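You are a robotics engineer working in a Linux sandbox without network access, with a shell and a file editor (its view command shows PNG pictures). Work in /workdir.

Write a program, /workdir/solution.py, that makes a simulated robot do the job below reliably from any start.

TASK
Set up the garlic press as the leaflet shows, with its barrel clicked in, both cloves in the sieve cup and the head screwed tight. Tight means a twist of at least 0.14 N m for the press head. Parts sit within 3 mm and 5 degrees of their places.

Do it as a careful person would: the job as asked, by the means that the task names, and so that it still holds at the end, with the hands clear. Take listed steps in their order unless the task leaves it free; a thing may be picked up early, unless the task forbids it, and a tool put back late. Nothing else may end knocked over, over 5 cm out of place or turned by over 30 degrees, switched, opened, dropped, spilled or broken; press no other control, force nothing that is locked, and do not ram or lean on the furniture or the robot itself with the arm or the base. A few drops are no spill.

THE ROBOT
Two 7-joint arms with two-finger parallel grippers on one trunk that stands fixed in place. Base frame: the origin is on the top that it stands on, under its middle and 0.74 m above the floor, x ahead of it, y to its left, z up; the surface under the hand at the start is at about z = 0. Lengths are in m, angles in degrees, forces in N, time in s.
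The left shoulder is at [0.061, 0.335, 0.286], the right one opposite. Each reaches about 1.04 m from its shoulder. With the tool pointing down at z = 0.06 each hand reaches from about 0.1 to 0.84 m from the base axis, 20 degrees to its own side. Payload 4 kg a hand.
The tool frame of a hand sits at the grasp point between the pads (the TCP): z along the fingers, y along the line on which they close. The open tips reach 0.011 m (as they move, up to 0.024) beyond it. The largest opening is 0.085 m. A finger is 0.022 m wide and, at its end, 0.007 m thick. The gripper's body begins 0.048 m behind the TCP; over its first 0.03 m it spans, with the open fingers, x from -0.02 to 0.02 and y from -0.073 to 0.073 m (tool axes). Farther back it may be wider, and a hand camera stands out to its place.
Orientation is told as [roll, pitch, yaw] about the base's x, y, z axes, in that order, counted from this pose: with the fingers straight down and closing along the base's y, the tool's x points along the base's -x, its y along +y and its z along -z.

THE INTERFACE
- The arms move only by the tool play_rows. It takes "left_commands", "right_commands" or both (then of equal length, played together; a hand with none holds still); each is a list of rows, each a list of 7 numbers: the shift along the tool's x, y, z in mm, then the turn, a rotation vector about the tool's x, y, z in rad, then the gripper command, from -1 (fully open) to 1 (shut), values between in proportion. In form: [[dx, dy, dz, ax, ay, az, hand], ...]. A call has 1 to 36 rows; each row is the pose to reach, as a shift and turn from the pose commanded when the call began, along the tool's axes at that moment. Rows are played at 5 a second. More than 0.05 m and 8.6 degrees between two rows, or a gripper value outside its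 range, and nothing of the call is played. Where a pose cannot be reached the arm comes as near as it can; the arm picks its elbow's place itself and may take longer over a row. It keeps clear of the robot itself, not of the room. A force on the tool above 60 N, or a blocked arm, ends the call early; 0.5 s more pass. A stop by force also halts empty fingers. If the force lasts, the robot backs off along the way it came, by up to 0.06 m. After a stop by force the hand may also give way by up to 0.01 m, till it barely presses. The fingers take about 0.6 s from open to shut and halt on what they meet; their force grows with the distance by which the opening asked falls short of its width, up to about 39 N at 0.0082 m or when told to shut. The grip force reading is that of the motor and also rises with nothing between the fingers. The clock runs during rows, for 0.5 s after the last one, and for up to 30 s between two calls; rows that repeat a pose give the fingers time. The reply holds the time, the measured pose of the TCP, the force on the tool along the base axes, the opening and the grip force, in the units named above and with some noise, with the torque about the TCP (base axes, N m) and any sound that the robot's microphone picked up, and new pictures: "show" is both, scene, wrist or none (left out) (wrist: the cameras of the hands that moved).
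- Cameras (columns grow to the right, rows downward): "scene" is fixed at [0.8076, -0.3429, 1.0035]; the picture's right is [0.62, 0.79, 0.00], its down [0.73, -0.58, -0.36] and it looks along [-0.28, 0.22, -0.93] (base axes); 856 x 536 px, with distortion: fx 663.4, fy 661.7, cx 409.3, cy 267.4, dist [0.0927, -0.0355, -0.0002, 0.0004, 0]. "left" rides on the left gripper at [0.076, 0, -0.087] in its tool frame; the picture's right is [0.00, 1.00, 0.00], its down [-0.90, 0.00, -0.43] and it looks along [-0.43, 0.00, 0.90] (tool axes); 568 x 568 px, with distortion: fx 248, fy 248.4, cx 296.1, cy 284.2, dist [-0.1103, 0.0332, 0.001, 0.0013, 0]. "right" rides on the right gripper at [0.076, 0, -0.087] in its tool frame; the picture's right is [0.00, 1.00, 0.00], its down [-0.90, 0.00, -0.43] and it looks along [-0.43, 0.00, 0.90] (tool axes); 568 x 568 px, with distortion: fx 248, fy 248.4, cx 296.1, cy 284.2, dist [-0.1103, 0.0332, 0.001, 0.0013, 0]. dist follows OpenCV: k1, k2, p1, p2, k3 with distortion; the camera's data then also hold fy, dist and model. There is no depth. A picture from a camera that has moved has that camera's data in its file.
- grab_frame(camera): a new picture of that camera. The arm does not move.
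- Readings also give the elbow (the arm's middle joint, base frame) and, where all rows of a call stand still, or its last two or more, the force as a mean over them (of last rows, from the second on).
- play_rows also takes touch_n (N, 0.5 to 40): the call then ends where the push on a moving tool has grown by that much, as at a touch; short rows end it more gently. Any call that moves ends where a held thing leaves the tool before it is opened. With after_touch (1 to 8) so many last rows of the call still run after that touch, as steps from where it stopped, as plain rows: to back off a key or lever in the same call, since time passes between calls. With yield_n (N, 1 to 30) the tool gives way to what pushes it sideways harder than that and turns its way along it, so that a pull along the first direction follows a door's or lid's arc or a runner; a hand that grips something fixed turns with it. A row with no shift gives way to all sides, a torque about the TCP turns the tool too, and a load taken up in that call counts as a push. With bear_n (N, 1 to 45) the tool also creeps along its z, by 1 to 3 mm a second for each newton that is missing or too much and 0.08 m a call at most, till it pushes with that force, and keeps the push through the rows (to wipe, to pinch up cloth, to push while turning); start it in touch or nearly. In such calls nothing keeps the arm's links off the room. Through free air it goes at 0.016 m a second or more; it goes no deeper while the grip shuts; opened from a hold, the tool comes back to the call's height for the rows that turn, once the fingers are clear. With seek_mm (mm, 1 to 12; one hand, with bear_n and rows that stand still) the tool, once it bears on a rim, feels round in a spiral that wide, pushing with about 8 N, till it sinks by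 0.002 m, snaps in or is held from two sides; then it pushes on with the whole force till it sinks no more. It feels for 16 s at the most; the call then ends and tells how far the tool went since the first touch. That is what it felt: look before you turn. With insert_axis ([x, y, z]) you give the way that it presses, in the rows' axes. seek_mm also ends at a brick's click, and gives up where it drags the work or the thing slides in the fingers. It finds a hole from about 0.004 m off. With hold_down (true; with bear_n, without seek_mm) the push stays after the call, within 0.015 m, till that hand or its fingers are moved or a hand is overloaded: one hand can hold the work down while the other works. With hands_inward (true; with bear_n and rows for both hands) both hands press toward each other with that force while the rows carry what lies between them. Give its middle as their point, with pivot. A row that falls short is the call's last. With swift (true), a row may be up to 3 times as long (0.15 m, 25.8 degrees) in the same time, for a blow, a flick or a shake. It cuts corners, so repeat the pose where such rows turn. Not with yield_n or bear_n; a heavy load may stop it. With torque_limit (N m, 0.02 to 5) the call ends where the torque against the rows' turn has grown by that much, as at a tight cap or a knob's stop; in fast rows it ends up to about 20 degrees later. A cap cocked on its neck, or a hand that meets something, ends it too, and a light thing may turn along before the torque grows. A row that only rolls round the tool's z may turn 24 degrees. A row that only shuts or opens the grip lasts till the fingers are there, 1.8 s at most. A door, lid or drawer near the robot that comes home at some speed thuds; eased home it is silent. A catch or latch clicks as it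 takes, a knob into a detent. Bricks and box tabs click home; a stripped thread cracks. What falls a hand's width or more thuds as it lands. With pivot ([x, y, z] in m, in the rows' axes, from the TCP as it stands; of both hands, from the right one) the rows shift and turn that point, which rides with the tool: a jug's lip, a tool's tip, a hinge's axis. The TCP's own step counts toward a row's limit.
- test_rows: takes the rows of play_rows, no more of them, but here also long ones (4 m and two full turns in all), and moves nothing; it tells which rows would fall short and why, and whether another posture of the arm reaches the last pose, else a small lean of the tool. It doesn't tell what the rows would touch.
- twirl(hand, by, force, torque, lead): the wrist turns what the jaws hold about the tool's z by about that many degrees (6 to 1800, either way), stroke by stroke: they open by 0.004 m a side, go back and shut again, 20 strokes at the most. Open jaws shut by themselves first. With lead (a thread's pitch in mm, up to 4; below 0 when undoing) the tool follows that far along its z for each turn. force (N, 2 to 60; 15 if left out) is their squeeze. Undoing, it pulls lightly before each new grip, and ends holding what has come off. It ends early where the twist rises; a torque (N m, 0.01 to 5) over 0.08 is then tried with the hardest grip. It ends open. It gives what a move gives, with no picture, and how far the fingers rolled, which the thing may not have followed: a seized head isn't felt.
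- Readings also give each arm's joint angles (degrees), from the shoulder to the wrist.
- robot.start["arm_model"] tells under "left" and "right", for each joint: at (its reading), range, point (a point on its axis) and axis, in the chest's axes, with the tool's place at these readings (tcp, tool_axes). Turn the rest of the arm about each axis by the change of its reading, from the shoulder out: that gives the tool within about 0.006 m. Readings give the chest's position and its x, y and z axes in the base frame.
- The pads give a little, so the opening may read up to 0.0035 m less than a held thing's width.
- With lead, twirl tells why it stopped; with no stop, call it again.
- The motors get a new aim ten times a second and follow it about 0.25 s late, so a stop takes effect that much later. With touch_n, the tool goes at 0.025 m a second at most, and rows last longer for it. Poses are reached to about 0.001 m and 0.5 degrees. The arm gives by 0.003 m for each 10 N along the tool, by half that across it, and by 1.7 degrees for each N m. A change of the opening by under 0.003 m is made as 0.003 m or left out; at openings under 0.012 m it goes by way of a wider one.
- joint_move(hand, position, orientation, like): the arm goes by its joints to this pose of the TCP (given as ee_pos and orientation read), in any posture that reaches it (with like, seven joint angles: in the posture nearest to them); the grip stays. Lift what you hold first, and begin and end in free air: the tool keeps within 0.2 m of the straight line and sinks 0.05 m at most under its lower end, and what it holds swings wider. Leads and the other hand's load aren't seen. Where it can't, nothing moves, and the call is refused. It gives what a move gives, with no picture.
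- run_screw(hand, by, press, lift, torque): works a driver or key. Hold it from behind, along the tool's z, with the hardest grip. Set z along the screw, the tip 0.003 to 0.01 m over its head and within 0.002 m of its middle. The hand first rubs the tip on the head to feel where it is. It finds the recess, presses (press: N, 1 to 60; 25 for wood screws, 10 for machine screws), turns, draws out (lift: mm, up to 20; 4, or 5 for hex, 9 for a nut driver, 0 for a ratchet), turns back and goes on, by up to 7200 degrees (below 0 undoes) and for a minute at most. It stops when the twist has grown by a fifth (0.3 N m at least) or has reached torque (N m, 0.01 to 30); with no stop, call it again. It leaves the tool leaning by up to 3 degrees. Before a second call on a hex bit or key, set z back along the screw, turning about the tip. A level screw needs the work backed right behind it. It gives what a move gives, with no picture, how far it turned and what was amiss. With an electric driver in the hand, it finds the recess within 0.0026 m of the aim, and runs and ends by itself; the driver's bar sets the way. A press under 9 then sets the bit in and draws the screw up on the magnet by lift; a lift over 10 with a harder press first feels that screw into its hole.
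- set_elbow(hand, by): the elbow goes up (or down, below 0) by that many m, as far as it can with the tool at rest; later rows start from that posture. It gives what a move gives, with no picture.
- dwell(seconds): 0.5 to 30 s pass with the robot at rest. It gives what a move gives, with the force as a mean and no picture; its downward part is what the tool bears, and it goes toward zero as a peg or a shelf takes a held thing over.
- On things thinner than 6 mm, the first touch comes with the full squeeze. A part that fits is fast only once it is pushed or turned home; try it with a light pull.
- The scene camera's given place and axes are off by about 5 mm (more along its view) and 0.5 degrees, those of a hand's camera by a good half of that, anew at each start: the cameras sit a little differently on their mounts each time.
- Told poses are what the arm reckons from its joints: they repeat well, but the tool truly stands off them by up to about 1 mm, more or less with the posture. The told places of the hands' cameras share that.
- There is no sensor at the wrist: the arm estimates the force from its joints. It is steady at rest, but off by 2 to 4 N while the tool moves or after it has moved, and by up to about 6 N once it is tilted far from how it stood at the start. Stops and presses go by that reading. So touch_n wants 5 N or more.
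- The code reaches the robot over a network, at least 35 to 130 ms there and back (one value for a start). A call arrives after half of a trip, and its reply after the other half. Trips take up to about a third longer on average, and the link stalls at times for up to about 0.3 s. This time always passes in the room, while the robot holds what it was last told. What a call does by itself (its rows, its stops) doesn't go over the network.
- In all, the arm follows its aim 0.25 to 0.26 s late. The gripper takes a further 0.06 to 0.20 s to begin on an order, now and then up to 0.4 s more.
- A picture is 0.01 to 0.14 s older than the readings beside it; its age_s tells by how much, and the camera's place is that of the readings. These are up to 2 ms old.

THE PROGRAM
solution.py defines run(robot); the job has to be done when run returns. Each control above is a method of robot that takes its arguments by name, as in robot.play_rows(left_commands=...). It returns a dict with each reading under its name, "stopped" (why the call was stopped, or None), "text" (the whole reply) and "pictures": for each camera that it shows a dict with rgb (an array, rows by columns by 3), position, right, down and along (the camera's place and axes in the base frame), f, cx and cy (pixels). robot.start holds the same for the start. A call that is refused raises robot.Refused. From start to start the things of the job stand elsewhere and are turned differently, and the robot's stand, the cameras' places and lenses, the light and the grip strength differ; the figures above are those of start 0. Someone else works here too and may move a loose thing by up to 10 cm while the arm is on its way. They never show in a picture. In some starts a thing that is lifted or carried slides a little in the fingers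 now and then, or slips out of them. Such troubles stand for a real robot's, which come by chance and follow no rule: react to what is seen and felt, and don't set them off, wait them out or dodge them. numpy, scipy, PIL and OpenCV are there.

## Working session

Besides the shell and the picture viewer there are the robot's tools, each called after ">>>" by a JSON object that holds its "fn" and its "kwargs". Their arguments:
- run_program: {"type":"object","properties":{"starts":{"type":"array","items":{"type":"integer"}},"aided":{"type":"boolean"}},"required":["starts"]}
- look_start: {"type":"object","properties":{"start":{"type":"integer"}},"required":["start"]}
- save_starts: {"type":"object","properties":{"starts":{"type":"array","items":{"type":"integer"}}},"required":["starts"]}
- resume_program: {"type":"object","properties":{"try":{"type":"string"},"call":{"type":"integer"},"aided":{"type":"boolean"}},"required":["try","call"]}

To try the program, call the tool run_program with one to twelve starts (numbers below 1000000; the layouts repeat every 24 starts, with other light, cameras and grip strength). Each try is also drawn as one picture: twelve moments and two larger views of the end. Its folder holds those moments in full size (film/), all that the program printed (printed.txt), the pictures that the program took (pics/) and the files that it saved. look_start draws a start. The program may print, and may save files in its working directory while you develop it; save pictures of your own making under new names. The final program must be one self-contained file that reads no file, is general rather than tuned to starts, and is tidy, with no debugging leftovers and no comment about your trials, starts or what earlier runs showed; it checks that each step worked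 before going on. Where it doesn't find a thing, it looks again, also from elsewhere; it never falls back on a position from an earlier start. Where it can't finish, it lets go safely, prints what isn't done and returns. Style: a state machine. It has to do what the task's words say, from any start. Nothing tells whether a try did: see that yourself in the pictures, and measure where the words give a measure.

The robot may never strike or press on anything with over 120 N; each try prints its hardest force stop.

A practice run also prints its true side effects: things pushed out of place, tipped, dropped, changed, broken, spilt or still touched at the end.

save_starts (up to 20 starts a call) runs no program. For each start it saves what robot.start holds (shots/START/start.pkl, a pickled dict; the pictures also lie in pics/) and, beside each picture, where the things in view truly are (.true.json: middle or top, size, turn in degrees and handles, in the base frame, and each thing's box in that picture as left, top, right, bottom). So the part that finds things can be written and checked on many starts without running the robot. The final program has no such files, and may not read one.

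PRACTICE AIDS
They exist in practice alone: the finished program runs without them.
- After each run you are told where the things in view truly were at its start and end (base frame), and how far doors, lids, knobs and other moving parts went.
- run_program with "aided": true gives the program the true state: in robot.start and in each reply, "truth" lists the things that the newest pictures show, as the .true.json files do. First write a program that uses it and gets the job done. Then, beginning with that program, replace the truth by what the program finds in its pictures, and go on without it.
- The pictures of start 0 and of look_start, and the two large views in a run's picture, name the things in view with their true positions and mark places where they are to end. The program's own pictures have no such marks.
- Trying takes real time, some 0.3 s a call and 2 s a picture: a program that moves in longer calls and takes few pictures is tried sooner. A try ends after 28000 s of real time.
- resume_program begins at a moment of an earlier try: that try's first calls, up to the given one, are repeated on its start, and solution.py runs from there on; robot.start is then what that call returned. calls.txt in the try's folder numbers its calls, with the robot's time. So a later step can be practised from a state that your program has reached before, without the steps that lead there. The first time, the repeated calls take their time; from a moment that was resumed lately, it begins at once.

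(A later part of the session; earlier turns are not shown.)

```bash
cd /workdir && cat src/h_job.py
```

```text
# ----------------------------------------------------------------------------
# The job
# ----------------------------------------------------------------------------

State = Enum("State", "SURVEY NEXT SEARCH INSPECT PLAN APPROACH GRASP DRAG CARRY SET_DOWN "
                      "FIT FASTEN RELEASE CHECK RECOVER FINISH DONE")

ORDER = ("catch cup", "yoke", "barrel", "sieve cup", "first clove", "second clove", "head")


class Job:
    """Takes the parts to the stand in the leaflet's order. Each state's method returns the next state."""

    PATIENCE = 24       # plans and troubles with one part before it is given up
    THREAD = 720        # degrees from where the head's thread takes to where it is home
    PLAY = 2            # degrees that the barrel gives in its hexagon as the head is tightened

    def __init__(self, robot):
        self.robot = robot
        self.arms = [Arm(robot, side, self.listen) for side in ("left", "right")]
        self.room = Room(self.arms)
        self.eyes, self.planner = Eyes(robot, self.room), Planner(self.room)
        self.things, self.stand = self.room.things, self.room.things["stand"]
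        self.arm = None         # the arm that is out; the other is parked
        self.part = self.pick = self.place = None
        self.aside = False      # whether the part is only to be got out of the way
        self.clicked = self.tight = False
        self.turned = 0.0       # how far the head has been screwed on
        self.garlic = 0.0       # how much of it was last seen in the sieve cup
        self.effort, self.last_trouble = Counter(), None

    def run(self, state=State.SURVEY):
        while state is not State.DONE:
            try:
                state = getattr(self, state.name.lower())()
            except Trouble as trouble:
                state = self.after_trouble(state, trouble)
            except (ArithmeticError, ValueError, cv2.error) as error:
                state = self.after_trouble(state, Trouble(f"a picture or a plan couldn't be worked out ({error})", 4))
        self.report()

    def after_trouble(self, state, trouble):
        part, self.last_trouble = self.part, trouble
        self.effort[part] += trouble.weight
        if self.arm:
            self.planner.failed.append(self.arm.goal)
        if isinstance(trouble, Dropped):
            self.arm.load, part.upset = None, True
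            part.seated = np.linalg.norm((part.T - self.stand.T)[:2, 3]) < 0.05
            if not part.seated:
                self.room.put(part, part.shape.resting(pose(part.T[:3, :3]), part.middle()), 0.01)
                part.lost = True
        if state is State.FINISH:
            return State.DONE
        return State.RECOVER if self.effort[part] <= self.PATIENCE else State.FINISH

    def is_done(self, part):
        """Whether a part needs no more handling. Once the head is on, the barrel is pressed through it."""
        if part.kind == "barrel":
            return part.seated and (self.clicked or self.things["head"].seated)
        return part.seated and (part.kind != "head" or self.clicked and self.tight)

    def listen(self, text):
        for line in text.splitlines():
            if "heard" in line and ("snap" in line or "pop" in line):
                self.clicked = line.rfind("snap") > line.rfind("pop")

    def report(self):
        left = [f"the {name} is not in place" for name in ORDER if not self.things[name].seated]
        left += ["the barrel is not clicked in"] * (not self.clicked) + ["the head is not tight"] * (not self.tight)
        if left:
            print(f"Not done: {'; '.join(left)}. Last trouble: {self.last_trouble}")
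        else:
            print("The garlic press is set up.")

    # -- getting about and looking ---------------------------------------------

    def use(self, arm):
        """Bring an arm out (None: neither), with the other one parked."""
        if self.arm and self.arm is not arm:
            self.room.park(self.arm)
        self.arm = arm

    def switching(self):
        """What it costs to go on with each arm."""
        return {arm: 1.0 * (arm is not self.arm) + 1.5 * (not arm.calibrated) for arm in self.arms}

    def look_at(self, point, distance, arms=None, **how):
        """Bring a hand's camera over a point and take a view."""
        choices = [(*self.planner.outlook(arm, point, distance, **how), arm) for arm in arms or self.arms]
        _, q, arm = min(choices, key=lambda choice: choice[0] + self.switching()[choice[2]])
        if q is None:
            raise Trouble("no camera can be brought there")
        self.use(arm)
        self.room.travel(arm, q)
        return self.eyes.look(arm)

    def calibrate(self, arm):
        """Look at the stand from four sides, to learn how the arm's camera sits."""
        views, poses = [], []
        for distance in (0.3, 0.2, 0.26, 0.2):
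            views.append(self.look_at(self.stand.T[:3, 3], distance, [arm], unlike=poses))
            poses.append(arm.T)
            if len(views) == 1 and self.stand not in self.eyes.update(views[0]):
                self.stand.lost = True
                raise Trouble("the stand isn't where it was seen")
        self.eyes.calibrate(arm, views)

    def make_room(self):
        """For a part that can't be taken: measure the leaflet from close by, so that the hands need not
        keep so far from it; failing that, have a neighbour put aside."""
        leaflet, part = self.things["leaflet"], self.part
        part.crowds = None
        if leaflet.doubt > 0.01:
            point = leaflet.middle() + 0.1 * unit(part.middle() - leaflet.middle())
            if self.eyes.measure_leaflet(self.look_at(point, 0.33, [arm for arm in self.arms if arm.calibrated])):
                return
        neighbour = None if self.aside else self.planner.hindrance(part, self.switching())
        if neighbour:
            neighbour.crowds = part

    def outlooks(self, thing):
        """Views in which to look for a thing: of where it last was, of the scene, then of each part of the table."""
        last = next((t.middle() for t in (thing, self.stand) if t.T is not None), np.array([0.3, 0, 0]))
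        places = [np.array([x, y, 0]) for x in (0.1, 0.35, 0.6, 0.85) for y in (-0.35, -0.1, 0.15, 0.35)]
        places.sort(key=lambda place: np.linalg.norm(place - last))
        for place in [last] * (thing.T is not None) + [None] + places:
            if place is None:
                self.use(None)
                yield self.eyes.look()
            elif any(self.planner.outlook(arm, place, 0.33)[1] is not None for arm in self.arms):
                yield self.look_at(place, 0.33)

    # -- states ----------------------------------------------------------------

    def survey(self):
        """Raise and park both arms, and see where things are."""
        for arm in self.arms:
            arm.move(raised(arm.T, max(0.0, 0.36 - arm.T[2, 3])), pace=0.03)
        self.eyes.search(self.eyes.look(), [self.things["leaflet"]])
        for arm in self.arms:
            self.room.park(arm)
        self.eyes.search(self.eyes.look(), [thing for thing in self.things.values() if thing.lost])
        return State.NEXT

    def next(self):
        left = [self.things[name] for name in ORDER if not self.is_done(self.things[name])]
        if not left:
            return State.FINISH
        due = [part for part in left if part.kind == left[0].kind]
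        strays = [part for part in left if part not in due and (part.crowds in due or self.room.blocks_stand(part))]
        self.part = min(strays or due, key=lambda part: (part.lost, self.effort[part]))
        self.aside = bool(strays)
        if any(thing.lost for thing in (self.things["leaflet"], self.stand, self.part)):
            return State.SEARCH
        return State.PLAN if self.part.seated else State.INSPECT

    def search(self):
        thing = next(thing for thing in (self.things["leaflet"], self.stand, self.part) if thing.lost)
        for view in self.outlooks(thing):
            self.eyes.update(view)
            if thing.lost and thing is self.part and not thing.upset:
                thing.upset = True
                self.eyes.search(view, [thing])
                thing.upset = not thing.lost
            if not thing.lost:
                return State.NEXT
        thing.ghosts = []
        raise Trouble(f"the {thing.name} wasn't found", 9)

    def inspect(self):
        """Have a closer look at how the part rests, and at what stands round it."""
        part, point = self.part, self.part.middle()
        end_on = part.kind == "sieve cup" and 45 < lean(part.T) < 135
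        how = dict(slant=42, axis=part.T[:3, 2]) if end_on else dict(slant=15)
        arm = min(self.arms, key=lambda arm: self.planner.outlook(arm, point, 0.22, **how)[0] + self.switching()[arm])
        if not arm.calibrated:
            self.calibrate(arm)
        view = self.look_at(point, 0.22, [arm], **how)
        if part not in self.eyes.update(view, part):
            raise Trouble(f"the {part.name} isn't where it was seen")
        part.rest = lean(part.T)
        cup = self.things["catch cup"]
        if part.kind == "yoke" and part.upset and cup.seated and self.eyes.follow(view, cup) is False:
            self.part = cup
            raise Trouble("the falling yoke may have knocked the catch cup out of its ring")
        if part.upset and gap(part.T, self.seat(self.home()))[0] < 0.004 and part.kind != "head":
            part.seated = True
            return State.CHECK
        if np.linalg.norm(part.middle() - point) > 0.04:
            raise Trouble(f"the {part.name} has moved")
        return State.PLAN

    def plan(self):
        self.effort[self.part] += 1
        if self.effort[self.part] > self.PATIENCE:
            return State.FINISH
        self.pick, self.place = self.planner.plan(self.part, self.switching(), self.aside)
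        if self.pick is None:
            self.make_room()
            raise Trouble(f"there is no way to take the {self.part.name}", 2)
        if not self.pick.arm.calibrated:
            self.calibrate(self.pick.arm)
            return State.NEXT
        self.use(self.pick.arm)
        return State.APPROACH

    def approach(self):
        """Close in on the part, looking again till it is seen to stay where it is."""
        arm, part, pick = self.arm, self.part, self.pick
        planned = part.T
        self.room.travel(arm, pick.hover)
        arm.jaws(pick.grip.opening)
        for back in (Planner.APPROACH, 0.04, 0.04, 0.04):
            before = part.T
            arm.move(backed(part.T @ inv(pick.hold), back))
            if (self.stand if part.seated else part) not in self.eyes.update(self.eyes.look(arm)):
                raise Trouble(f"the {part.name} isn't seen before the hand")
            distance, angle = gap(planned, part.T)
            way = between(arm.T, part.T @ inv(pick.hold), 5)
            clearance = self.room.tool_gaps(way, tool_points(pick.grip.opening), (part,)).min()
            if distance > 0.012 or angle > 12 or clearance < -0.001:
                raise Trouble(f"the {part.name} or a neighbour has moved")
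            if back < Planner.APPROACH and gap(before, part.T)[0] < 0.0015:
                return State.GRASP
        raise Trouble(f"the {part.name} doesn't stay put")

    def grasp(self):
        arm, part, grip = self.arm, self.part, self.pick.grip
        target = part.T @ inv(self.pick.hold)
        arm.move(backed(target, 0.028))
        if arm.move(target, touch_n=9) and gap(arm.T, target)[0] > 0.002:
            raise Trouble(f"the fingers met something before they reached the {part.name}")
        if part.kind == "clove":
            self.pinch()
        else:
            arm.jaws(0.0)
        if self.place and self.place.hover is None:
            return State.DRAG
        if part.kind != "clove" and abs(arm.opening - grip.width + 0.0005) > 0.003:
            raise Trouble(f"the fingers didn't close on the {part.name} as they should")
        part.upset = False
        off = untwist(inv(arm.T) @ target)
        arm.load, arm.hold = part, twist(off * [1, 0, 1, 0, 1, 0]) @ self.pick.hold
        if part.seated:
            return State.FASTEN
        arm.move(raised(arm.T, Planner.LIFT), pace=0.012)
        return State.CARRY

    def pinch(self):
        """Take a clove with the least squeeze that holds it. One that has fallen may lie on a broader side."""
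        arm = self.arm
        for opening in np.arange(self.pick.grip.width - 0.0007 + 0.002 * self.part.upset, 0.0105, -0.001):
            arm.jaws(opening + 0.0035)
            arm.jaws(opening)
            if arm.squeeze > 1.0:
                return
        raise Trouble("there is no clove between the fingers")

    def drag(self):
        """Draw the part over the table, hooked or held anyhow."""
        arm, part, end = self.arm, self.part, self.place.target @ inv(self.pick.hold)
        if self.pick.grip.width:
            part.upset, end = True, raised(end, 0.002)
        arm.move(end, pace=0.01, touch_n=15)
        part.T = arm.T @ self.pick.hold
        return State.RELEASE

    def carry(self):
        self.room.travel(self.arm, self.place.hover)
        return State.FIT if self.place.seats else State.SET_DOWN

    def set_down(self):
        """Put the part on the table, to take it again with a better grip."""
        arm, part = self.arm, self.part
        view = self.eyes.look(arm)
        part.upset = not self.eyes.in_hand(view, arm)
        self.eyes.update(view)
        planned = self.place.target
        target = part.shape.resting(pose(planned[:3, :3]), apply(planned, part.shape.middle[None])[0])
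        if not arm.move(raised(target, 0.012) @ inv(arm.hold), touch_n=10):
            arm.move(raised(target, -0.002) @ inv(arm.hold), pace=0.004, touch_n=6)
        return State.RELEASE

    def fit(self):
        {"barrel": self.fit_barrel, "clove": self.line_up}.get(self.part.kind, self.fit_plain)()
        self.part.seated = True
        return State.FASTEN

    def fasten(self):
        """Screw or press the part home. A barrel that sticks high up is let go instead, so that it can sink."""
        if self.part.kind == "barrel" and self.height() > self.home() + 0.004:
            return State.RELEASE
        if self.part.kind == "head" and not self.tight:
            self.screw()
        if self.part.kind in ("barrel", "head"):
            self.press_home()
        return State.RELEASE

    def release(self):
        arm, part = self.arm, self.part
        arm.load = None
        arm.jaws(self.pick.grip.opening)
        arm.move(backed(arm.T, 0.06))
        if part.seated:
            return State.CHECK
        self.room.put(part, settled(part.shape, part.T), 0.008)
        part.rest, part.crowds = lean(part.T), None
        return State.NEXT

    def check(self):
        """See that the part sits where it should; in doubt, look from other sides too."""
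        arm, part, poses = self.arm, self.part, []
        self.room.put(part, self.seat(self.home()), 0.0)
        arm.jaws(WIDE)
        for _ in range(3):
            view = self.look_at(part.middle(), 0.2, [arm], slant=0 if part.kind == "clove" else 22, unlike=poses)
            poses.append(arm.T)
            if self.stand not in self.eyes.update(view):
                raise Trouble("the stand isn't seen under the hand")
            if part.kind != "clove" and self.eyes.is_in_place(view, part):
                return State.NEXT
            if part.kind == "clove" and self.eyes.garlic(view) > self.garlic + 0.06:
                self.garlic = self.eyes.garlic(view)
                return State.NEXT
        part.seated, part.lost, part.upset, self.turned, self.tight = False, True, True, 0.0, False
        raise Trouble(f"the {part.name} doesn't sit where it should")

    def recover(self):
        """After a trouble: put down what is held, or back off with empty fingers."""
        arm = self.arm
        if arm is None:
            return State.NEXT if self.part else State.SURVEY
        if arm.load and self.part.seated:
            return State.RELEASE
        if arm.load:
            arm.move(raised(arm.T, 0.03))
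            pick = self.pick._replace(hold=arm.hold, hover=arm.q)
            self.place = self.planner.upright(self.part, pick) or self.planner.lying(self.part, pick)
            if self.place is None:
                raise Trouble(f"there is no room to put the {self.part.name} down")
            return State.CARRY
        if arm.opening > arm.asked + 0.003:
            arm.jaws(arm.opening + 0.012)
        for _ in range(3):
            if self.room.tool_gaps(arm.T[None], tool_points(arm.opening))[0] < 0.04:
                arm.move(backed(arm.T, 0.03))
        arm.jaws(WIDE)
        return State.CHECK if self.part and self.part.seated and not self.stand.lost else State.NEXT

    def finish(self):
        """Leave the hands empty and clear."""
        arm = self.arm
        if arm and arm.load:
            arm.move(raised(arm.T, -apply(arm.load.T, arm.load.shape.points)[:, 2].min()), touch_n=6)
            arm.load = None
            arm.jaws(self.pick.grip.opening)
            arm.move(backed(arm.T, 0.06))
        self.use(None)
        return State.DONE

    # -- putting the parts in ----------------------------------------------------

    def seat(self, height):
        """The part's pose at a height on the axis of what takes it, turned about as it is now."""
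        below = {"catch cup": "stand", "yoke": "stand", "barrel": "yoke"}.get(self.part.kind, "barrel")
        base = self.things[below]
        top = apply(inv(self.stand.T) @ base.T, base.shape.high[None] * UP)[0]
        spin = heading((inv(self.stand.T) @ self.part.T)[:3, 0])
        if self.part.kind == "yoke":
            spin -= wrap(spin, 180)
        if self.part.kind == "head" and not self.part.seated:       # so that its handle ends along the yoke
            spin -= wrap(spin - self.PLAY, 180)
        return self.stand.T @ shift(top[0], top[1], height) @ turn(2, spin)

    def home(self):
        """The height at which the part should sit by now."""
        seat = SEATS[self.part.kind]
        unscrewed = max(0, 1 - self.turned / self.THREAD) if self.part.kind == "head" else 0
        return seat.home + unscrewed * (seat.release - seat.home)

    def line_up(self):
        """Bring the held part down to just over its seat, going by pictures of both."""
        arm, part, seat = self.arm, self.part, SEATS[self.part.kind]
        for rise in (0.014, 0.004):
            view = self.eyes.look(arm)
            if not self.eyes.in_hand(view, arm):
                raise Trouble(f"the {part.name} isn't seen in the fingers")
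            if part.kind == "sieve cup":
                part.T = self.eyes.right_way_round(view, part, part.T)
                arm.hold = inv(arm.T) @ part.T
                if lean(part.T) > 90:
                    raise Trouble("the sieve cup is upside down")
            if self.stand not in self.eyes.update(view):
                raise Trouble("the stand isn't seen under the hand")
            if np.linalg.norm((self.seat(0) - part.T)[:2, 3]) > 0.015:
                raise Trouble("the stand has moved")
            arm.move(self.seat(seat.entry + rise) @ inv(arm.hold), pace=0.01)

    def height(self):
        return (inv(self.stand.T) @ self.part.T)[2, 3]

    def lower(self, height, force):
        """Lower the held part till it is at a height or meets that force. Returns its height."""
        self.arm.move(self.seat(height) @ inv(self.arm.hold), pace=0.004, touch_n=force)
        return self.height()

    def enter(self, aim, enough):
        """Lower the held part into its seat toward a height, till it gets at least as low as `enough`."""
        arm = self.arm
        for attempt in range(3):
            self.line_up()
            if self.lower(aim, 8) < enough:
                return
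            if attempt:
                arm.stay(2, bear_n=10, seek_mm=3, insert_axis=(-arm.T[2, :3]).tolist())
                if self.lower(aim, 8) < enough:
                    return
            arm.move(raised(arm.T, SEATS[self.part.kind].entry + 0.025 - self.height()))
        raise Trouble(f"the {self.part.name} won't go in")

    def fit_plain(self):
        seat = SEATS[self.part.kind]
        self.enter(seat.release - 0.002 * (seat.release - seat.home < 0.005), seat.release + 0.003)

    def spin(self, degrees, pace=8.0, **feel):
        """Turn the hand clockwise about the part's axis. Returns the angle that it went, and
        whether a twist stopped it."""
        arm, before = self.arm, self.arm.T
        axis = shift(*self.part.T[:3, 3]) @ turn(2, heading(self.part.T[:3, 0]))
        tool = inv(arm.hold) if arm.load else inv(axis) @ arm.T
        way = axis @ turn(2, -np.linspace(0, degrees, 2 + int(abs(degrees) / pace))[1:]) @ tool
        stopped = arm.play([*way, way[-1]], **feel)
        return degrees / 2 + wrap(heading(before[:3, 0]) - heading(arm.T[:3, 0]) - degrees / 2), stopped

    def fit_barrel(self):
        """Turn the barrel on the yoke, pressing lightly, till its hexagon drops in."""
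        arm, shoulder = self.arm, 0.070
        self.enter(shoulder - 0.007, shoulder + 0.004)
        step = math.copysign(11, -arm.chain.wound(arm.q))
        for aside in [(0, 0), *ring(0.001, 5)]:
            for _ in range(6):
                if self.height() < shoulder - 0.004:
                    self.lower(SEATS["barrel"].home, 15)
                    return
                self.spin(step, pace=1.5, bear_n=7)
            step = -step
            arm.move(shift(*aside, 0.003) @ self.seat(shoulder) @ inv(arm.hold))
        raise Trouble("the barrel's hexagon doesn't drop in")

    def press_home(self):
        """Press down, ever harder, till the barrel is heard to click."""
        arm = self.arm
        for force in (32, 45):
            if not self.clicked:
                arm.stay(6, bear_n=force)
        for _ in range(4):      # the push is still on, and each step adds a few newtons to it
            if not self.clicked:
                arm.move(raised(arm.T, -0.002), pace=0.001)
        if not self.clicked:
            raise Trouble("the barrel doesn't click in")

    def screw(self):
        """Screw the head down. Toward the thread's end it goes by short strokes, till its handle
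        is seen to stay behind the fingers as they slip round it. A stroke that the twist has
        stopped doesn't count: the hand then springs back and takes the head along."""
        arm, stalls = self.arm, 0
        while self.turned < 2 * self.THREAD and stalls < 4:
            stroke = 15 if stalls else np.clip(self.THREAD - 45 - self.turned, 15, 180)
            if arm.chain.wound(arm.q) > (55 if stroke > 40 else 115):
                self.regrip()
            elif stalls:
                self.regrip(0)
            stroke, handle = min(stroke, 135 - arm.chain.wound(arm.q)), heading(arm.hold[:3, 0])
            pace, limit = (8, 0.6) if stroke > 15 else (3, 1.3)
            went, stopped = self.spin(stroke, pace, bear_n=8, torque_limit=limit)
            if not self.eyes.in_hand(self.eyes.look(arm), arm, twisted=True):
                raise Trouble("the head isn't seen in the fingers")
            behind = abs(wrap(heading(arm.hold[:3, 0]) - handle, 180))
            self.turned += went - behind
            stalls = stalls + 1 if behind > 7 or stopped else 0
            if behind > max(7, went - 4) and not stopped and self.turned > self.THREAD - 90:
                self.tight = True
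                return
        raise Trouble("the head jams on its thread" if stalls else "the head's thread doesn't take", 3)

    def regrip(self, back=180):
        """Let go of the head, turn the wrist back over its handle and take it again, square to the handle."""
        arm, head = self.arm, self.part
        arm.load, head.T = None, self.seat(self.home())
        arm.jaws(WIDE)
        arm.move(raised(arm.T, 0.018))
        self.spin(-back)
        target = min(head.T @ turn(2, BOTH_WAYS) @ self.pick.grip.at, key=lambda T: gap(arm.T, T)[1])
        arm.move(target, touch_n=9)
        arm.jaws(0.0)
        arm.load, arm.hold = head, inv(arm.T) @ head.T


def run(robot):
    Job(robot).run()
```

```bash
cd /workdir && cat src/a_geometry.py src/b_things.py src/c_arm.py
```

```text
"""Sets up a garlic press as its leaflet shows: catch cup, yoke, barrel, sieve cup, two cloves, head.

Things are found and measured by fitting their edges to the cameras' pictures. One arm works at a time,
while the other is parked. The state machine at the end of the file takes each part through

    NEXT -> (SEARCH) -> INSPECT -> PLAN -> APPROACH -> GRASP -> CARRY -> FIT -> FASTEN -> RELEASE -> CHECK

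A part that can't go to its seat with the grip at hand goes by DRAG or SET_DOWN and is taken again.
A step that fails raises a Trouble, which leads to RECOVER, or to FINISH when a part has to be given up.
"""

import math
from collections import Counter, namedtuple
from enum import Enum
from functools import lru_cache, partial
from itertools import islice

import cv2
import numpy as np
from scipy.sparse.csgraph import dijkstra
from scipy.spatial.transform import Rotation

# ----------------------------------------------------------------------------
# Poses (4 x 4 matrices, metres) and solids
# ----------------------------------------------------------------------------

UP = np.array([0.0, 0.0, 1.0])
TOOL_DOWN = np.diag([-1.0, 1.0, -1.0, 1.0])


def unit(v):
    v = np.asarray(v, float)
    return v / np.maximum(np.linalg.norm(v, axis=-1, keepdims=True), 1e-12)


def wrap(degrees, period=360.0):
    return (degrees + period / 2) % period - period / 2


def pose(R=None, t=(0.0, 0.0, 0.0)):
    T = np.eye(4)
    if R is not None:
        T[:3, :3] = R
    T[:3, 3] = t
    return T


def shift(x=0.0, y=0.0, z=0.0):
    return pose(t=(x, y, z))


def raised(T, height):
    return shift(z=height) @ T


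def backed(T, distance):
    """A tool pose drawn back along its own fingers."""
    return T @ shift(z=-distance)


def turn(axis, degrees):
    """Pose(s) turned about axis 0, 1 or 2."""
    a = np.radians(np.asarray(degrees, float))
    T = np.tile(np.eye(4), a.shape + (1, 1))
    i, j = (axis + 1) % 3, (axis + 2) % 3
    T[..., i, i] = T[..., j, j] = np.cos(a)
    T[..., j, i] = np.sin(a)
    T[..., i, j] = -np.sin(a)
    return T


def twist(six):
    """Pose from a shift and a rotation vector."""
    return pose(Rotation.from_rotvec(six[3:]).as_matrix(), six[:3])


def untwist(T):
    return np.r_[T[:3, 3], Rotation.from_matrix(T[:3, :3]).as_rotvec()]


def inv(T):
    return np.linalg.inv(T)


def apply(T, points):
    """Points (n, 3) under one pose or under each of a stack of poses."""
    return points @ np.swapaxes(T[..., :3, :3], -1, -2) + T[..., None, :3, 3]


def gap(A, B):
    """Distance (m) and angle (degrees) between two poses."""
    six = untwist(inv(A) @ B)
    return np.linalg.norm(six[:3]), math.degrees(np.linalg.norm(six[3:]))


def between(A, B, count):
    """`count` poses on the straight way from A to B, ending with B."""
    six = untwist(inv(A) @ B)
    return np.array([A @ twist(six * (i + 1) / count) for i in range(count)])


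def heading(v):
    return math.degrees(math.atan2(v[1], v[0]))


def lean(T):
    """Angle (degrees) between the z of a pose, or of each of a stack, and the vertical."""
    return np.degrees(np.arccos(np.clip(T[..., 2, 2], -1.0, 1.0)))


def ring(radius, count, start=0.0):
    a = np.radians(start + np.arange(count) * 360.0 / count)
    return radius * np.c_[np.cos(a), np.sin(a)]


def lattice(*steps):
    """All points that have these steps along the axes."""
    return np.stack(np.meshgrid(*steps), -1).reshape(-1, len(steps))


class PlaneField:
    """Signed distance to a plane figure, looked up in a raster."""

    def __init__(self, loops):
        corners = np.vstack(loops)
        size = np.ptp(corners, axis=0)
        self.cell = max(0.0002, size.max() / 700)
        self.low = corners.min(0) - 0.03
        self.count = np.ceil((size + 0.06) / self.cell).astype(int)
        inside = np.zeros(self.count[::-1], np.uint8)
        cv2.fillPoly(inside, [np.round((loop - self.low) / self.cell * 16).astype(np.int32)
                              for loop in loops], 1, shift=4)
        self.field = self.cell * (cv2.distanceTransform(1 - inside, cv2.DIST_L2, 0)
                                  - cv2.distanceTransform(inside, cv2.DIST_L2, 0) + inside)

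    def __call__(self, a, b):
        a, b = (a - self.low[0]) / self.cell + 0.5, (b - self.low[1]) / self.cell + 0.5
        i, j = np.clip(a, 0, self.count[0] - 1), np.clip(b, 0, self.count[1] - 1)
        return self.field[j.astype(int), i.astype(int)] + self.cell * np.hypot(a - i, b - j)


def along_line(a, b, spacing, sure=1.0):
    count = max(1, int(np.linalg.norm(b - a) / spacing))
    return a + np.outer((np.arange(count) + 0.5) / count, b - a), np.tile(sure * unit(b - a), (count, 1))


class Turned:
    """A solid of revolution about z. The profile runs anticlockwise as (r, z) in mm.
    With `creases`, an edge shows also where the faces on both its sides are seen. With a `lip`,
    only those points of the profile make sure edges from above: polished walls mirror the table."""

    def __init__(self, profile, at=None, tint=None, shows=True, creases=False, lip=()):
        self.profile, self.creases, self.lip = np.array(profile, float) / 1000, creases, lip
        self.at, self.tint, self.shows = np.eye(4) if at is None else at, tint, shows
        self.field = None

    def distance(self, p):
        if self.field is None:
            whole = np.vstack([self.profile, self.profile[::-1] * [-1, 1]])
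            self.field = PlaneField([whole if self.profile[0, 0] == 0 else self.profile])
        return self.field(np.hypot(p[..., 0], p[..., 1]), p[..., 2])

    def corners(self):
        return np.vstack([np.c_[ring(r, 24), np.full(24, z)] for r, z in self.profile])

    def edges(self, eye, spacing):
        """Points and directions of the edges between a face seen from `eye` and a hidden one."""
        lines, plain = [], 0.25 if self.lip and unit(eye - self.profile[:, 1].max() * UP)[2] > 0.45 else 1.0
        steps = np.roll(self.profile, -1, 0) - self.profile
        for number, ((r, z), before, after) in enumerate(zip(self.profile, np.roll(steps, 1, 0), steps)):
            if r > 0:
                around = ring(1.0, max(8, int(2 * math.pi * r / spacing)))
                seen = [dz * (around @ eye[:2] - r) > dr * (eye[2] - z) for dr, dz in (before, after)]
                juts = before[0] * after[1] > before[1] * after[0]
                around = around[(seen[0] != seen[1]) & juts | seen[0] & seen[1] & self.creases]
                sure = 1.0 if number in self.lip else plain
                lines.append((np.insert(r * around, 2, z, 1), sure * np.insert(around[:, ::-1] * [-1, 1], 2, 0, 1)))
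        reach, bearing = max(math.hypot(eye[0], eye[1]), 1e-6), math.atan2(eye[1], eye[0])
        for (r0, z0), (r1, z1) in zip(self.profile, self.profile[1:]):
            if z1 - z0 > 0.0005:
                cosine = (r0 + (r1 - r0) * (eye[2] - z0) / (z1 - z0)) / reach
                for side in (-1, 1) if abs(cosine) < 0.97 else ():
                    a = bearing + side * math.acos(cosine)
                    out = np.array([math.cos(a), math.sin(a), 0.0])
                    lines.append(along_line(r0 * out + z0 * UP, r1 * out + z1 * UP, spacing, plain))
        return lines


class Slab:
    """A plane figure (outline first, then holes; mm) drawn out from z0 to z1."""

    def __init__(self, loops, z0, z1, at=None, tint=None, shows=True):
        self.loops = [np.array(loop, float) / 1000 for loop in loops]
        self.z0, self.z1, self.shows = z0 / 1000, z1 / 1000, shows
        self.at, self.tint = np.eye(4) if at is None else at, tint
        self.field = None

    def distance(self, p):
        if self.field is None:
            self.field = PlaneField(self.loops)
        flat = self.field(p[..., 0], p[..., 1])
        tall = np.maximum(self.z0 - p[..., 2], p[..., 2] - self.z1)
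        return np.hypot(np.maximum(flat, 0), np.maximum(tall, 0)) + np.minimum(np.maximum(flat, tall), 0)

    def corners(self):
        return np.vstack([np.insert(self.loops[0], 2, z, 1) for z in (self.z0, self.z1)])

    def edges(self, eye, spacing):
        """Points and directions of the edges between a face seen from `eye` and a hidden one."""
        lines = []
        for number, loop in enumerate(self.loops):
            step = np.roll(loop, -1, 0) - loop
            outward = np.c_[step[:, 1], -step[:, 0]] * (-1 if number else 1)
            seen = np.sum(outward * (eye[:2] - loop), 1) > 0
            for i, (a, d) in enumerate(zip(loop, step)):
                for z, face_seen in ((self.z0, eye[2] < self.z0), (self.z1, eye[2] > self.z1)):
                    if seen[i] != face_seen:
                        lines.append(along_line(np.r_[a, z], np.r_[a + d, z], spacing))
                if seen[i] != seen[i - 1]:
                    lines.append(along_line(np.r_[a, self.z0], np.r_[a, self.z1], spacing))
        return lines


class Shape:
    """A rigid thing made of solids."""

    def __init__(self, *solids):
        self.solids, self.tint = solids, solids[0].tint
        self.points = np.vstack([apply(s.at, s.corners()) for s in solids])
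        self.low, self.high = self.points.min(0), self.points.max(0)
        self.middle = (self.low + self.high) / 2
        self.radius = np.linalg.norm(self.points - self.middle, axis=1).max()
        self.thickness = np.min(self.high - self.low)

    def distance(self, p):
        return np.min([s.distance((p - s.at[:3, 3]) @ s.at[:3, :3]) for s in self.solids], axis=0)

    def resting(self, R, place, height=0.0):
        """The pose, turned as R, with the middle over a place and the lowest point at a height."""
        T = shift(*place[:2]) @ R @ shift(*-self.middle)
        return raised(T, height - apply(T, self.points)[:, 2].min())

    @lru_cache(None)
    def skin(self, spacing, off=0.0):
        """Points all over the surface, or that far off it."""
        grid = lattice(*(np.arange(a - 0.7 * spacing, b + spacing, spacing) for a, b in zip(self.low, self.high)))
        d = self.distance(grid)
        points = grid[(d > 0) & (d <= spacing)]
        for _ in range(2):
            points = points - self.normals(points, 0.001) * (self.distance(points)[:, None] - off)
        return points

    def normals(self, points, step=0.0005):
        return unit(np.stack([self.distance(points + e) - self.distance(points - e) for e in step * np.eye(3)], 1))

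    def edges(self, eye, spacing):
        """Points and directions of the edges that can be seen from `eye`. The length of a
        direction tells how surely the edge shows there."""
        lines = [(apply(s.at, p), d @ s.at[:3, :3].T) for s in self.solids if s.shows
                 for p, d in s.edges((eye - s.at[:3, 3]) @ s.at[:3, :3], spacing)]
        points, directions = np.vstack([p for p, _ in lines]), np.vstack([d for _, d in lines])
        seen = ~self.hides(points, eye, -0.0002)
        return points[seen], directions[seen]

    def hides(self, points, eye, margin):
        """Which points lie behind this shape, grown by `margin`, as seen from `eye`."""
        way = unit(eye - points)
        nearest = np.sum((self.middle - points) * way, 1)
        miss = np.linalg.norm(points + nearest[:, None] * way - self.middle, axis=1)
        radius = self.radius + margin
        near = np.flatnonzero((miss < radius) & (nearest > -radius))
        run = np.maximum(nearest[near] - radius, 0.0008)
        end = np.minimum(nearest[near] + radius, np.linalg.norm(eye - points[near], axis=1) - 0.02)
        hidden = np.zeros(len(points), bool)
        least = 0.0005
        while len(near):
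            d = self.distance(points[near] + run[:, None] * way[near]) - margin
            hidden[near[d < 0]] = True
            run, least = run + np.maximum(d, least), least * 1.03
            going = (d >= 0) & (run < end)
            near, run, end = near[going], run[going], end[going]
        return hidden


def box(x0, x1, y0, y1, z0, z1, **more):
    return Slab([[(x0, y0), (x1, y0), (x1, y1), (x0, y1)]], z0, z1, **more)


def rod(radius, z0, z1, **more):
    return Turned([(0, z0), (radius, z0), (radius, z1), (0, z1)], **more)


# ----------------------------------------------------------------------------
# The things of the job and the robot's fixed parts (mm)
# ----------------------------------------------------------------------------

def post(x):
    return Turned([(0, 15), (9, 15), (9, 70), (4.9, 70), (4.9, 84), (2.9, 88), (0, 88)], at=shift(x))


def cup(foot, mouth, height, wall):
    profile = [(0, 0), (foot, 0), (mouth, height), (mouth - wall, height), (foot - wall + 0.3, wall), (0, wall)]
    return Shape(Turned(profile, tint="steel", creases=True, lip=(2, 3)))


YOKE_SIDE = [(74, 8), (66, 16), (44, 16), (22, 36), (-22, 36), (-44, 16), (-66, 16), (-74, 8)]
YOKE_HOLES = [ring(28.5, 6), ring(5.7, 8) + (60, 0), ring(5.7, 8) - (60, 0)]

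SHAPES = {
    "leaflet": Shape(box(-212, 212, 0, 1, 0, 304, at=shift(0, -0.093, 0.001) @ turn(0, -29.8)),
                     Slab([[(-90, 0), (96, 0), (62, 260)]], -212, 212, at=turn(1, 90) @ turn(2, 90), shows=False)),
    "stand": Shape(box(-84.7, 84.7, -54.7, 54.7, 4.5, 13.7, tint="green"), post(0.06), post(-0.06),
                   box(-82, 82, -52, 52, 0, 15, shows=False), Slab([ring(27, 16), ring(24, 16)], 15, 21, shows=False)),
    "saucer": Shape(Turned([(0, 0), (36, 0), (54.5, 10.3), (54, 12.5), (51.5, 15), (49.5, 13.5), (37.5, 4), (0, 4)],
                           tint="pale")),
    "catch cup": cup(22.4, 27.1, 32, 1.5),
    "yoke": Shape(Slab([YOKE_SIDE + [(-x, -y) for x, y in YOKE_SIDE], *YOKE_HOLES], -5, 5, tint="green")),
    "barrel": Shape(Turned([(15.3, 0), (21.7, 0), (21.7, 23.3), (28.5, 23.3), (28.5, 26.2), (23, 26.2), (23, 56.8),
                            (21.2, 58), (21.2, 3), (15.3, 3)], tint="brass", creases=True),
                    Slab([ring(25.5, 12), ring(21.2, 12)], 10, 23, tint="brass", shows=False)),
    "sieve cup": cup(20, 20, 44, 1.2),
    "clove": Shape(Turned([(0, -13.5), (4.6, -12.6), (6.6, -9), (7.2, -4), (6.6, 1), (4.6, 6), (2, 10.5), (0, 13.5)],
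                          at=turn(1, 90), tint="garlic")),
    "head": Shape(Turned([(0, 11), (24, 11), (24, 0), (27, 0), (27, 14.5), (12.6, 14.5), (12.6, 32.5), (0, 32.5)],
                         tint="brass"),
                  rod(17.5, 1, 11, shows=False), rod(4.7, 32.5, 60, shows=False),
                  rod(6, -26.3, 26.3, at=shift(z=0.064) @ turn(1, 90))),
}

# The ways in which a thing can rest on the table, the usual one first, each with the
# turn about the vertical (degrees) after which it looks the same again.
FLAT, OVER = np.eye(4), turn(1, 180)
RESTS = {"stand": [(FLAT, 180)], "saucer": [(FLAT, 0)], "yoke": [(FLAT, 180)],
         "clove": [(FLAT, 360), (turn(1, 17), 360)], "catch cup": [(FLAT, 0), (turn(1, 81.1), 360), (OVER, 0)],
         "sieve cup": [(FLAT, 0), (turn(1, 90), 360), (OVER, 0)],
         "barrel": [(FLAT, 0), (turn(1, 100.2), 360), (turn(1, 73.1), 360), (OVER, 0)],
         "head": [(turn(1, 90), 360), (turn(0, 112), 360), (FLAT, 180)]}

MAST = Shape(rod(46, 0, 50), rod(36, 50, 90), box(-90, 75, -28, 28, 80, 115),
             box(-22, 16, -18, 18, 0, 900, at=shift(z=0.1) @ turn(1, -13)))


def finger_reach(opening):
    """How far (m) the fingertips lie beyond the TCP at an opening."""
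    return 0.011 + math.sqrt(0.0572 ** 2 - (opening / 2 - 0.0055) ** 2) - 0.0436


@lru_cache(None)
def hand_shape(millimetres):
    """The gripper with its camera, in the tool frame, at an opening."""
    half, tip = millimetres / 2, 1000 * finger_reach(millimetres / 1000)
    knuckle = 58 + 0.22 * half
    across = turn(1, 90) @ turn(2, 90)
    solids = [rod(38, -175, -92), box(-20, 20, -43, 43, -95, -65), box(-20, 20, -20, 20, -65, -56),
              box(-55, -30, -17, 17, -116, -78), box(30, 76, -46, 46, -162, -138),
              box(-13, 13, -22, 22, -25, 2, at=shift(0.076, 0, -0.087) @ turn(1, -25.6))]
    for side in (1, -1):
        pad = [(half, tip), (half, tip - 38), (half + 14, tip - 38), (half + 13, tip - 18), (half + 7, tip)]
        link = [(half - 1, tip - 38), (8, -80), (knuckle, -85), (knuckle + 3, -72), (half + 21, tip - 40)]
        for figure, width in ((pad, 11), (link, 19)):
            solids.append(Slab([[(side * y, z) for y, z in figure[::side]]], -width, width, at=across))
    return Shape(*solids)


# ----------------------------------------------------------------------------
# The arms
# ----------------------------------------------------------------------------

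class Trouble(Exception):
    """A step went wrong in a way that another attempt may put right."""

    def __init__(self, what, weight=1):
        super().__init__(what)
        self.weight = weight


class Dropped(Trouble):
    """The held thing has left the fingers."""


def euler_zyz(R):
    return np.degrees(np.stack([np.arctan2(R[..., 1, 2], R[..., 0, 2]), np.arccos(np.clip(R[..., 2, 2], -1, 1)),
                                np.arctan2(R[..., 2, 1], -R[..., 2, 0])], -1))


class Chain:
    """Kinematics of one arm; joint angles are in degrees and come in stacks."""

    UPPER, FORE, HAND = 0.4208, 0.3143, 0.3095
    SWIVELS = np.radians([0, -15, 15, -30, 30, -50, 50, -70, 70])

    def __init__(self, start, side):
        model = start["arm_model"][side]
        chest = pose(np.transpose(start["chest axes"]), start["chest position"])
        self.zero = np.array(model["at"])
        self.low, self.high = np.transpose(model["range"])
        self.points = apply(chest, np.array(model["point"]))
        self.axes = unit(np.array(model["axis"]) @ chest[:3, :3].T)
        self.tool = chest @ pose(Rotation.from_matrix(np.transpose(model["tool_axes"])).as_matrix(), model["tcp"])
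        self.shoulder = np.r_[self.points[0, :2], self.points[1, 2]]
        self.sense = np.sign(self.axes[0, 2])
        self.cross = np.cross(np.eye(3), self.axes[:, None])

    def wound(self, q):
        """How far the last joint of a posture stands turned clockwise, seen along the fingers."""
        return q[6] * np.sign(self.axes[6] @ self.tool[:3, 2])

    def forward(self, q):
        """Tool poses, and a point on each joint's axis with that axis."""
        a = np.radians(q - self.zero)[..., None, None]
        steps = np.tile(np.eye(4), q.shape + (1, 1))
        steps[..., :3, :3] += np.sin(a) * self.cross + (1 - np.cos(a)) * (self.cross @ self.cross)
        steps[..., :3, 3] = self.points - (steps[..., :3, :3] @ self.points[..., None])[..., 0]
        for j in range(1, 7):
            steps[:, j] = steps[:, j - 1] @ steps[:, j]
        turned = steps[..., :3, :3]
        return (steps[:, 6] @ self.tool, (turned @ self.points[..., None])[..., 0] + steps[..., :3, 3],
                (turned @ self.axes[..., None])[..., 0])

    def solve(self, targets, q, rounds=12):
        """The postures nearest to q that reach the targets, and which of them do."""
        for _ in range(rounds):
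            T, points, axes = self.forward(q)
            miss = np.c_[targets[:, :3, 3] - T[:, :3, 3],
                         Rotation.from_matrix(targets[:, :3, :3] @ T[:, :3, :3].swapaxes(1, 2)).as_rotvec()]
            reached = np.linalg.norm(miss * [1, 1, 1, 0.1, 0.1, 0.1], axis=1) < 0.0003
            if reached.all():
                break
            J = np.concatenate([np.cross(axes, T[:, None, :3, 3] - points), axes], 2)
            step = np.degrees(J @ np.linalg.solve(J.swapaxes(1, 2) @ J + 1e-4 * np.eye(6), miss[..., None]))[..., 0]
            step /= np.maximum(1, np.abs(step).max(1, keepdims=True) / 15)
            q = np.clip(q + step, self.low + 3, self.high - 3)
        return q, reached

    def follow(self, q, *targets):
        """Postures along straight ways from posture q through the targets, or None."""
        way, T = [q[None]], self.forward(q[None])[0][0]
        for target in targets:
            distance, angle = gap(T, target)
            for T in between(T, target, 1 + int(distance / 0.012 + angle / 12)):
                q, reached = self.solve(T[None], way[-1])
                if not reached[0] or np.abs(q - way[-1]).max() > 20:
                    return None
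                way.append(q)
        return np.vstack(way)

    def postures(self, targets):
        """Rough postures for the targets: the number of the target of each, and the angles."""
        wrist = targets[:, :3, 3] - self.HAND * targets[:, :3, 2] - self.shoulder
        span = np.linalg.norm(wrist, axis=1)
        which = np.flatnonzero((span > 0.245) & (span < 0.733))
        wrist, span = wrist[which, None], span[which, None, None]
        out = wrist / span
        above = unit(UP - out * out[..., 2:])
        aside = np.cos(self.SWIVELS)[:, None] * above + np.sin(self.SWIVELS)[:, None] * np.cross(above, out)
        along = (self.UPPER ** 2 - self.FORE ** 2 + span ** 2) / (2 * span)
        elbow = along * out + np.sqrt(self.UPPER ** 2 - along ** 2) * aside
        upper, fore = elbow / self.UPPER, (wrist - elbow) / self.FORE
        hinge = unit(np.cross(upper, fore))
        bend = np.degrees(np.arccos(np.sum(upper * fore, -1, keepdims=True)))
        first = euler_zyz(np.stack([np.cross(hinge, upper), hinge, upper], -1))
        in_forearm = np.stack([np.cross(hinge, fore), hinge, fore], -2) @ targets[which, None, :3, :3]
        last = euler_zyz(in_forearm * [-1, -1, 1])
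        s = self.sense
        q = np.array([np.concatenate([a, bend, b], -1) for a in (first, first * [1, -1, 1] + [180, 0, 180])
                      for b in (last, last * [1, -1, 1] + [180, 0, 180])])
        q = wrap(q * [s, 1, -s, 1, -s, 1, -s]).reshape(-1, 7)
        which = np.tile(np.repeat(which, len(self.SWIVELS)), 4)
        allowed = np.all((q > self.low + 3) & (q < self.high - 3), 1)
        return which[allowed], q[allowed]

    def strain(self, q):
        """How awkward postures are: twisted, near a joint's end or near a singularity."""
        room = np.minimum(q - self.low, self.high - q)
        return (np.sum((q * [1 / 150, 0, 1 / 70, 0, 1 / 110, 0, 1 / 300]) ** 2, 1)
                + np.sum(np.maximum(0, 1 - room / [25, 15, 25, 18, 25, 15, 30]) ** 2, 1) * 3
                + np.maximum(0, 1 - np.abs(q[:, 5]) / 20) ** 2)

    def balls(self, T, joints):
        """Centres of the balls that cover the arm and its hand; their radii are BALLS."""
        shoulder = np.broadcast_to(self.shoulder, joints[:, 0].shape)
        corners = [shoulder * [1, 1, 0.2], shoulder, joints[:, 3], joints[:, 5], T[:, :3, 3] - 0.175 * T[:, :3, 2]]
        links = [a + (b - a) * (i + 1) / count for a, b, count in zip(corners, corners[1:], (4, 8, 6, 3))
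                 for i in range(count)]
        return np.concatenate([np.stack(links, 1), apply(T, HAND_BALLS[:, :3])], 1)


HAND_BALLS = np.array([(0, 0, -0.125, 0.05), (0, 0.03, -0.065, 0.05), (0, -0.03, -0.065, 0.05), (0, 0.03, -0.01, 0.035),
                       (0, -0.03, -0.01, 0.035), (0.055, 0.02, -0.15, 0.036), (0.055, -0.02, -0.15, 0.036),
                       (0.08, 0, -0.097, 0.03)])
BALLS = np.r_[[0.055] * 3, 0.065, [0.052] * 7, 0.06, [0.048] * 5, 0.052, [0.043] * 3, HAND_BALLS[:, 3]]
LINKS = len(BALLS) - len(HAND_BALLS)
WIDE = 0.085


class Arm:
    """One arm with its gripper and camera, and what it last reported."""

    def __init__(self, robot, side, ear):
        self.robot, self.side, self.ear = robot, side, ear
        self.chain = Chain(robot.start, side)
        self.read(robot.start)
        self.asked = WIDE
        self.mount = inv(self.T) @ camera_pose(robot.start["pictures"][side])
        self.calibrated = False
        self.load, self.hold = None, None
        self.goal = self.T      # where it last set out for

    def read(self, reply):
        side = self.side + "_"
        turned = Rotation.from_euler("xyz", reply[side + "orientation"], degrees=True).as_matrix()
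        self.T = pose(turned @ TOOL_DOWN[:3, :3], reply[side + "ee_pos"])
        self.q = np.array(reply[side + "joint angles"], float)
        self.opening, self.squeeze = reply[side + "gripper_width"], reply[side + "gripper_force"]

    def call(self, control, **arguments):
        """Use a control that moves the arm. Returns whether a touch or a twist ended it."""
        try:
            reply = getattr(self.robot, control)(**arguments)
        except self.robot.Refused as refusal:
            raise Trouble(f"a move of the {self.side} arm was refused: {refusal}") from None
        self.read(reply)
        self.ear(reply["text"])
        stop = reply["stopped"] or ""
        if self.load:
            self.load.T = self.T @ self.hold
            if "left the tool" in stop:
                raise Dropped(f"the {self.load.name} slipped out of the fingers")
        expected = "asked" in stop or "left the tool" in stop or "seek_mm" in arguments
        if "out of reach" in reply["text"] or stop and not expected:
            raise Trouble(f"the {self.side} arm stopped short: {stop or 'out of reach'}", 3 if stop else 1)
        return bool(stop)

    def play(self, way, **feel):
        """Go through poses, one a row. Returns whether a touch or a twist ended the move."""
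        for first in range(0, len(way), 36):
            begin = way[first - 1] if first else self.T
            rows = [[*map(float, untwist(inv(begin) @ T) * [1000, 1000, 1000, 1, 1, 1]), 1 - 2 * self.asked / WIDE]
                    for T in way[first:first + 36]]
            if self.call("play_rows", **{self.side + "_commands": rows}, **feel):
                return True
        return False

    def stay(self, rows, **feel):
        self.play([self.T] * rows, **feel)

    def move(self, target, pace=0.02, **feel):
        """Go straight to a pose by at most `pace` a row."""
        distance, angle = gap(self.T, target)
        return self.play([*between(self.T, target, max(1, math.ceil(max(distance / pace, angle / 6)))), target], **feel)

    def jaws(self, opening):
        self.asked = float(np.clip(opening, 0.0, WIDE))
        self.stay(3)

    def swing(self, q):
        """Go by the joints to a posture."""
        target = self.chain.forward(q[None])[0][0]
        angles = Rotation.from_matrix((target @ TOOL_DOWN)[:3, :3]).as_euler("xyz", degrees=True)
        self.call("joint_move", hand=self.side, position=target[:3, 3].tolist(), orientation=angles.tolist(),
                  like=q.tolist())
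        if gap(self.T, target)[0] > 0.01:
            raise Trouble(f"the {self.side} arm did not arrive")
```

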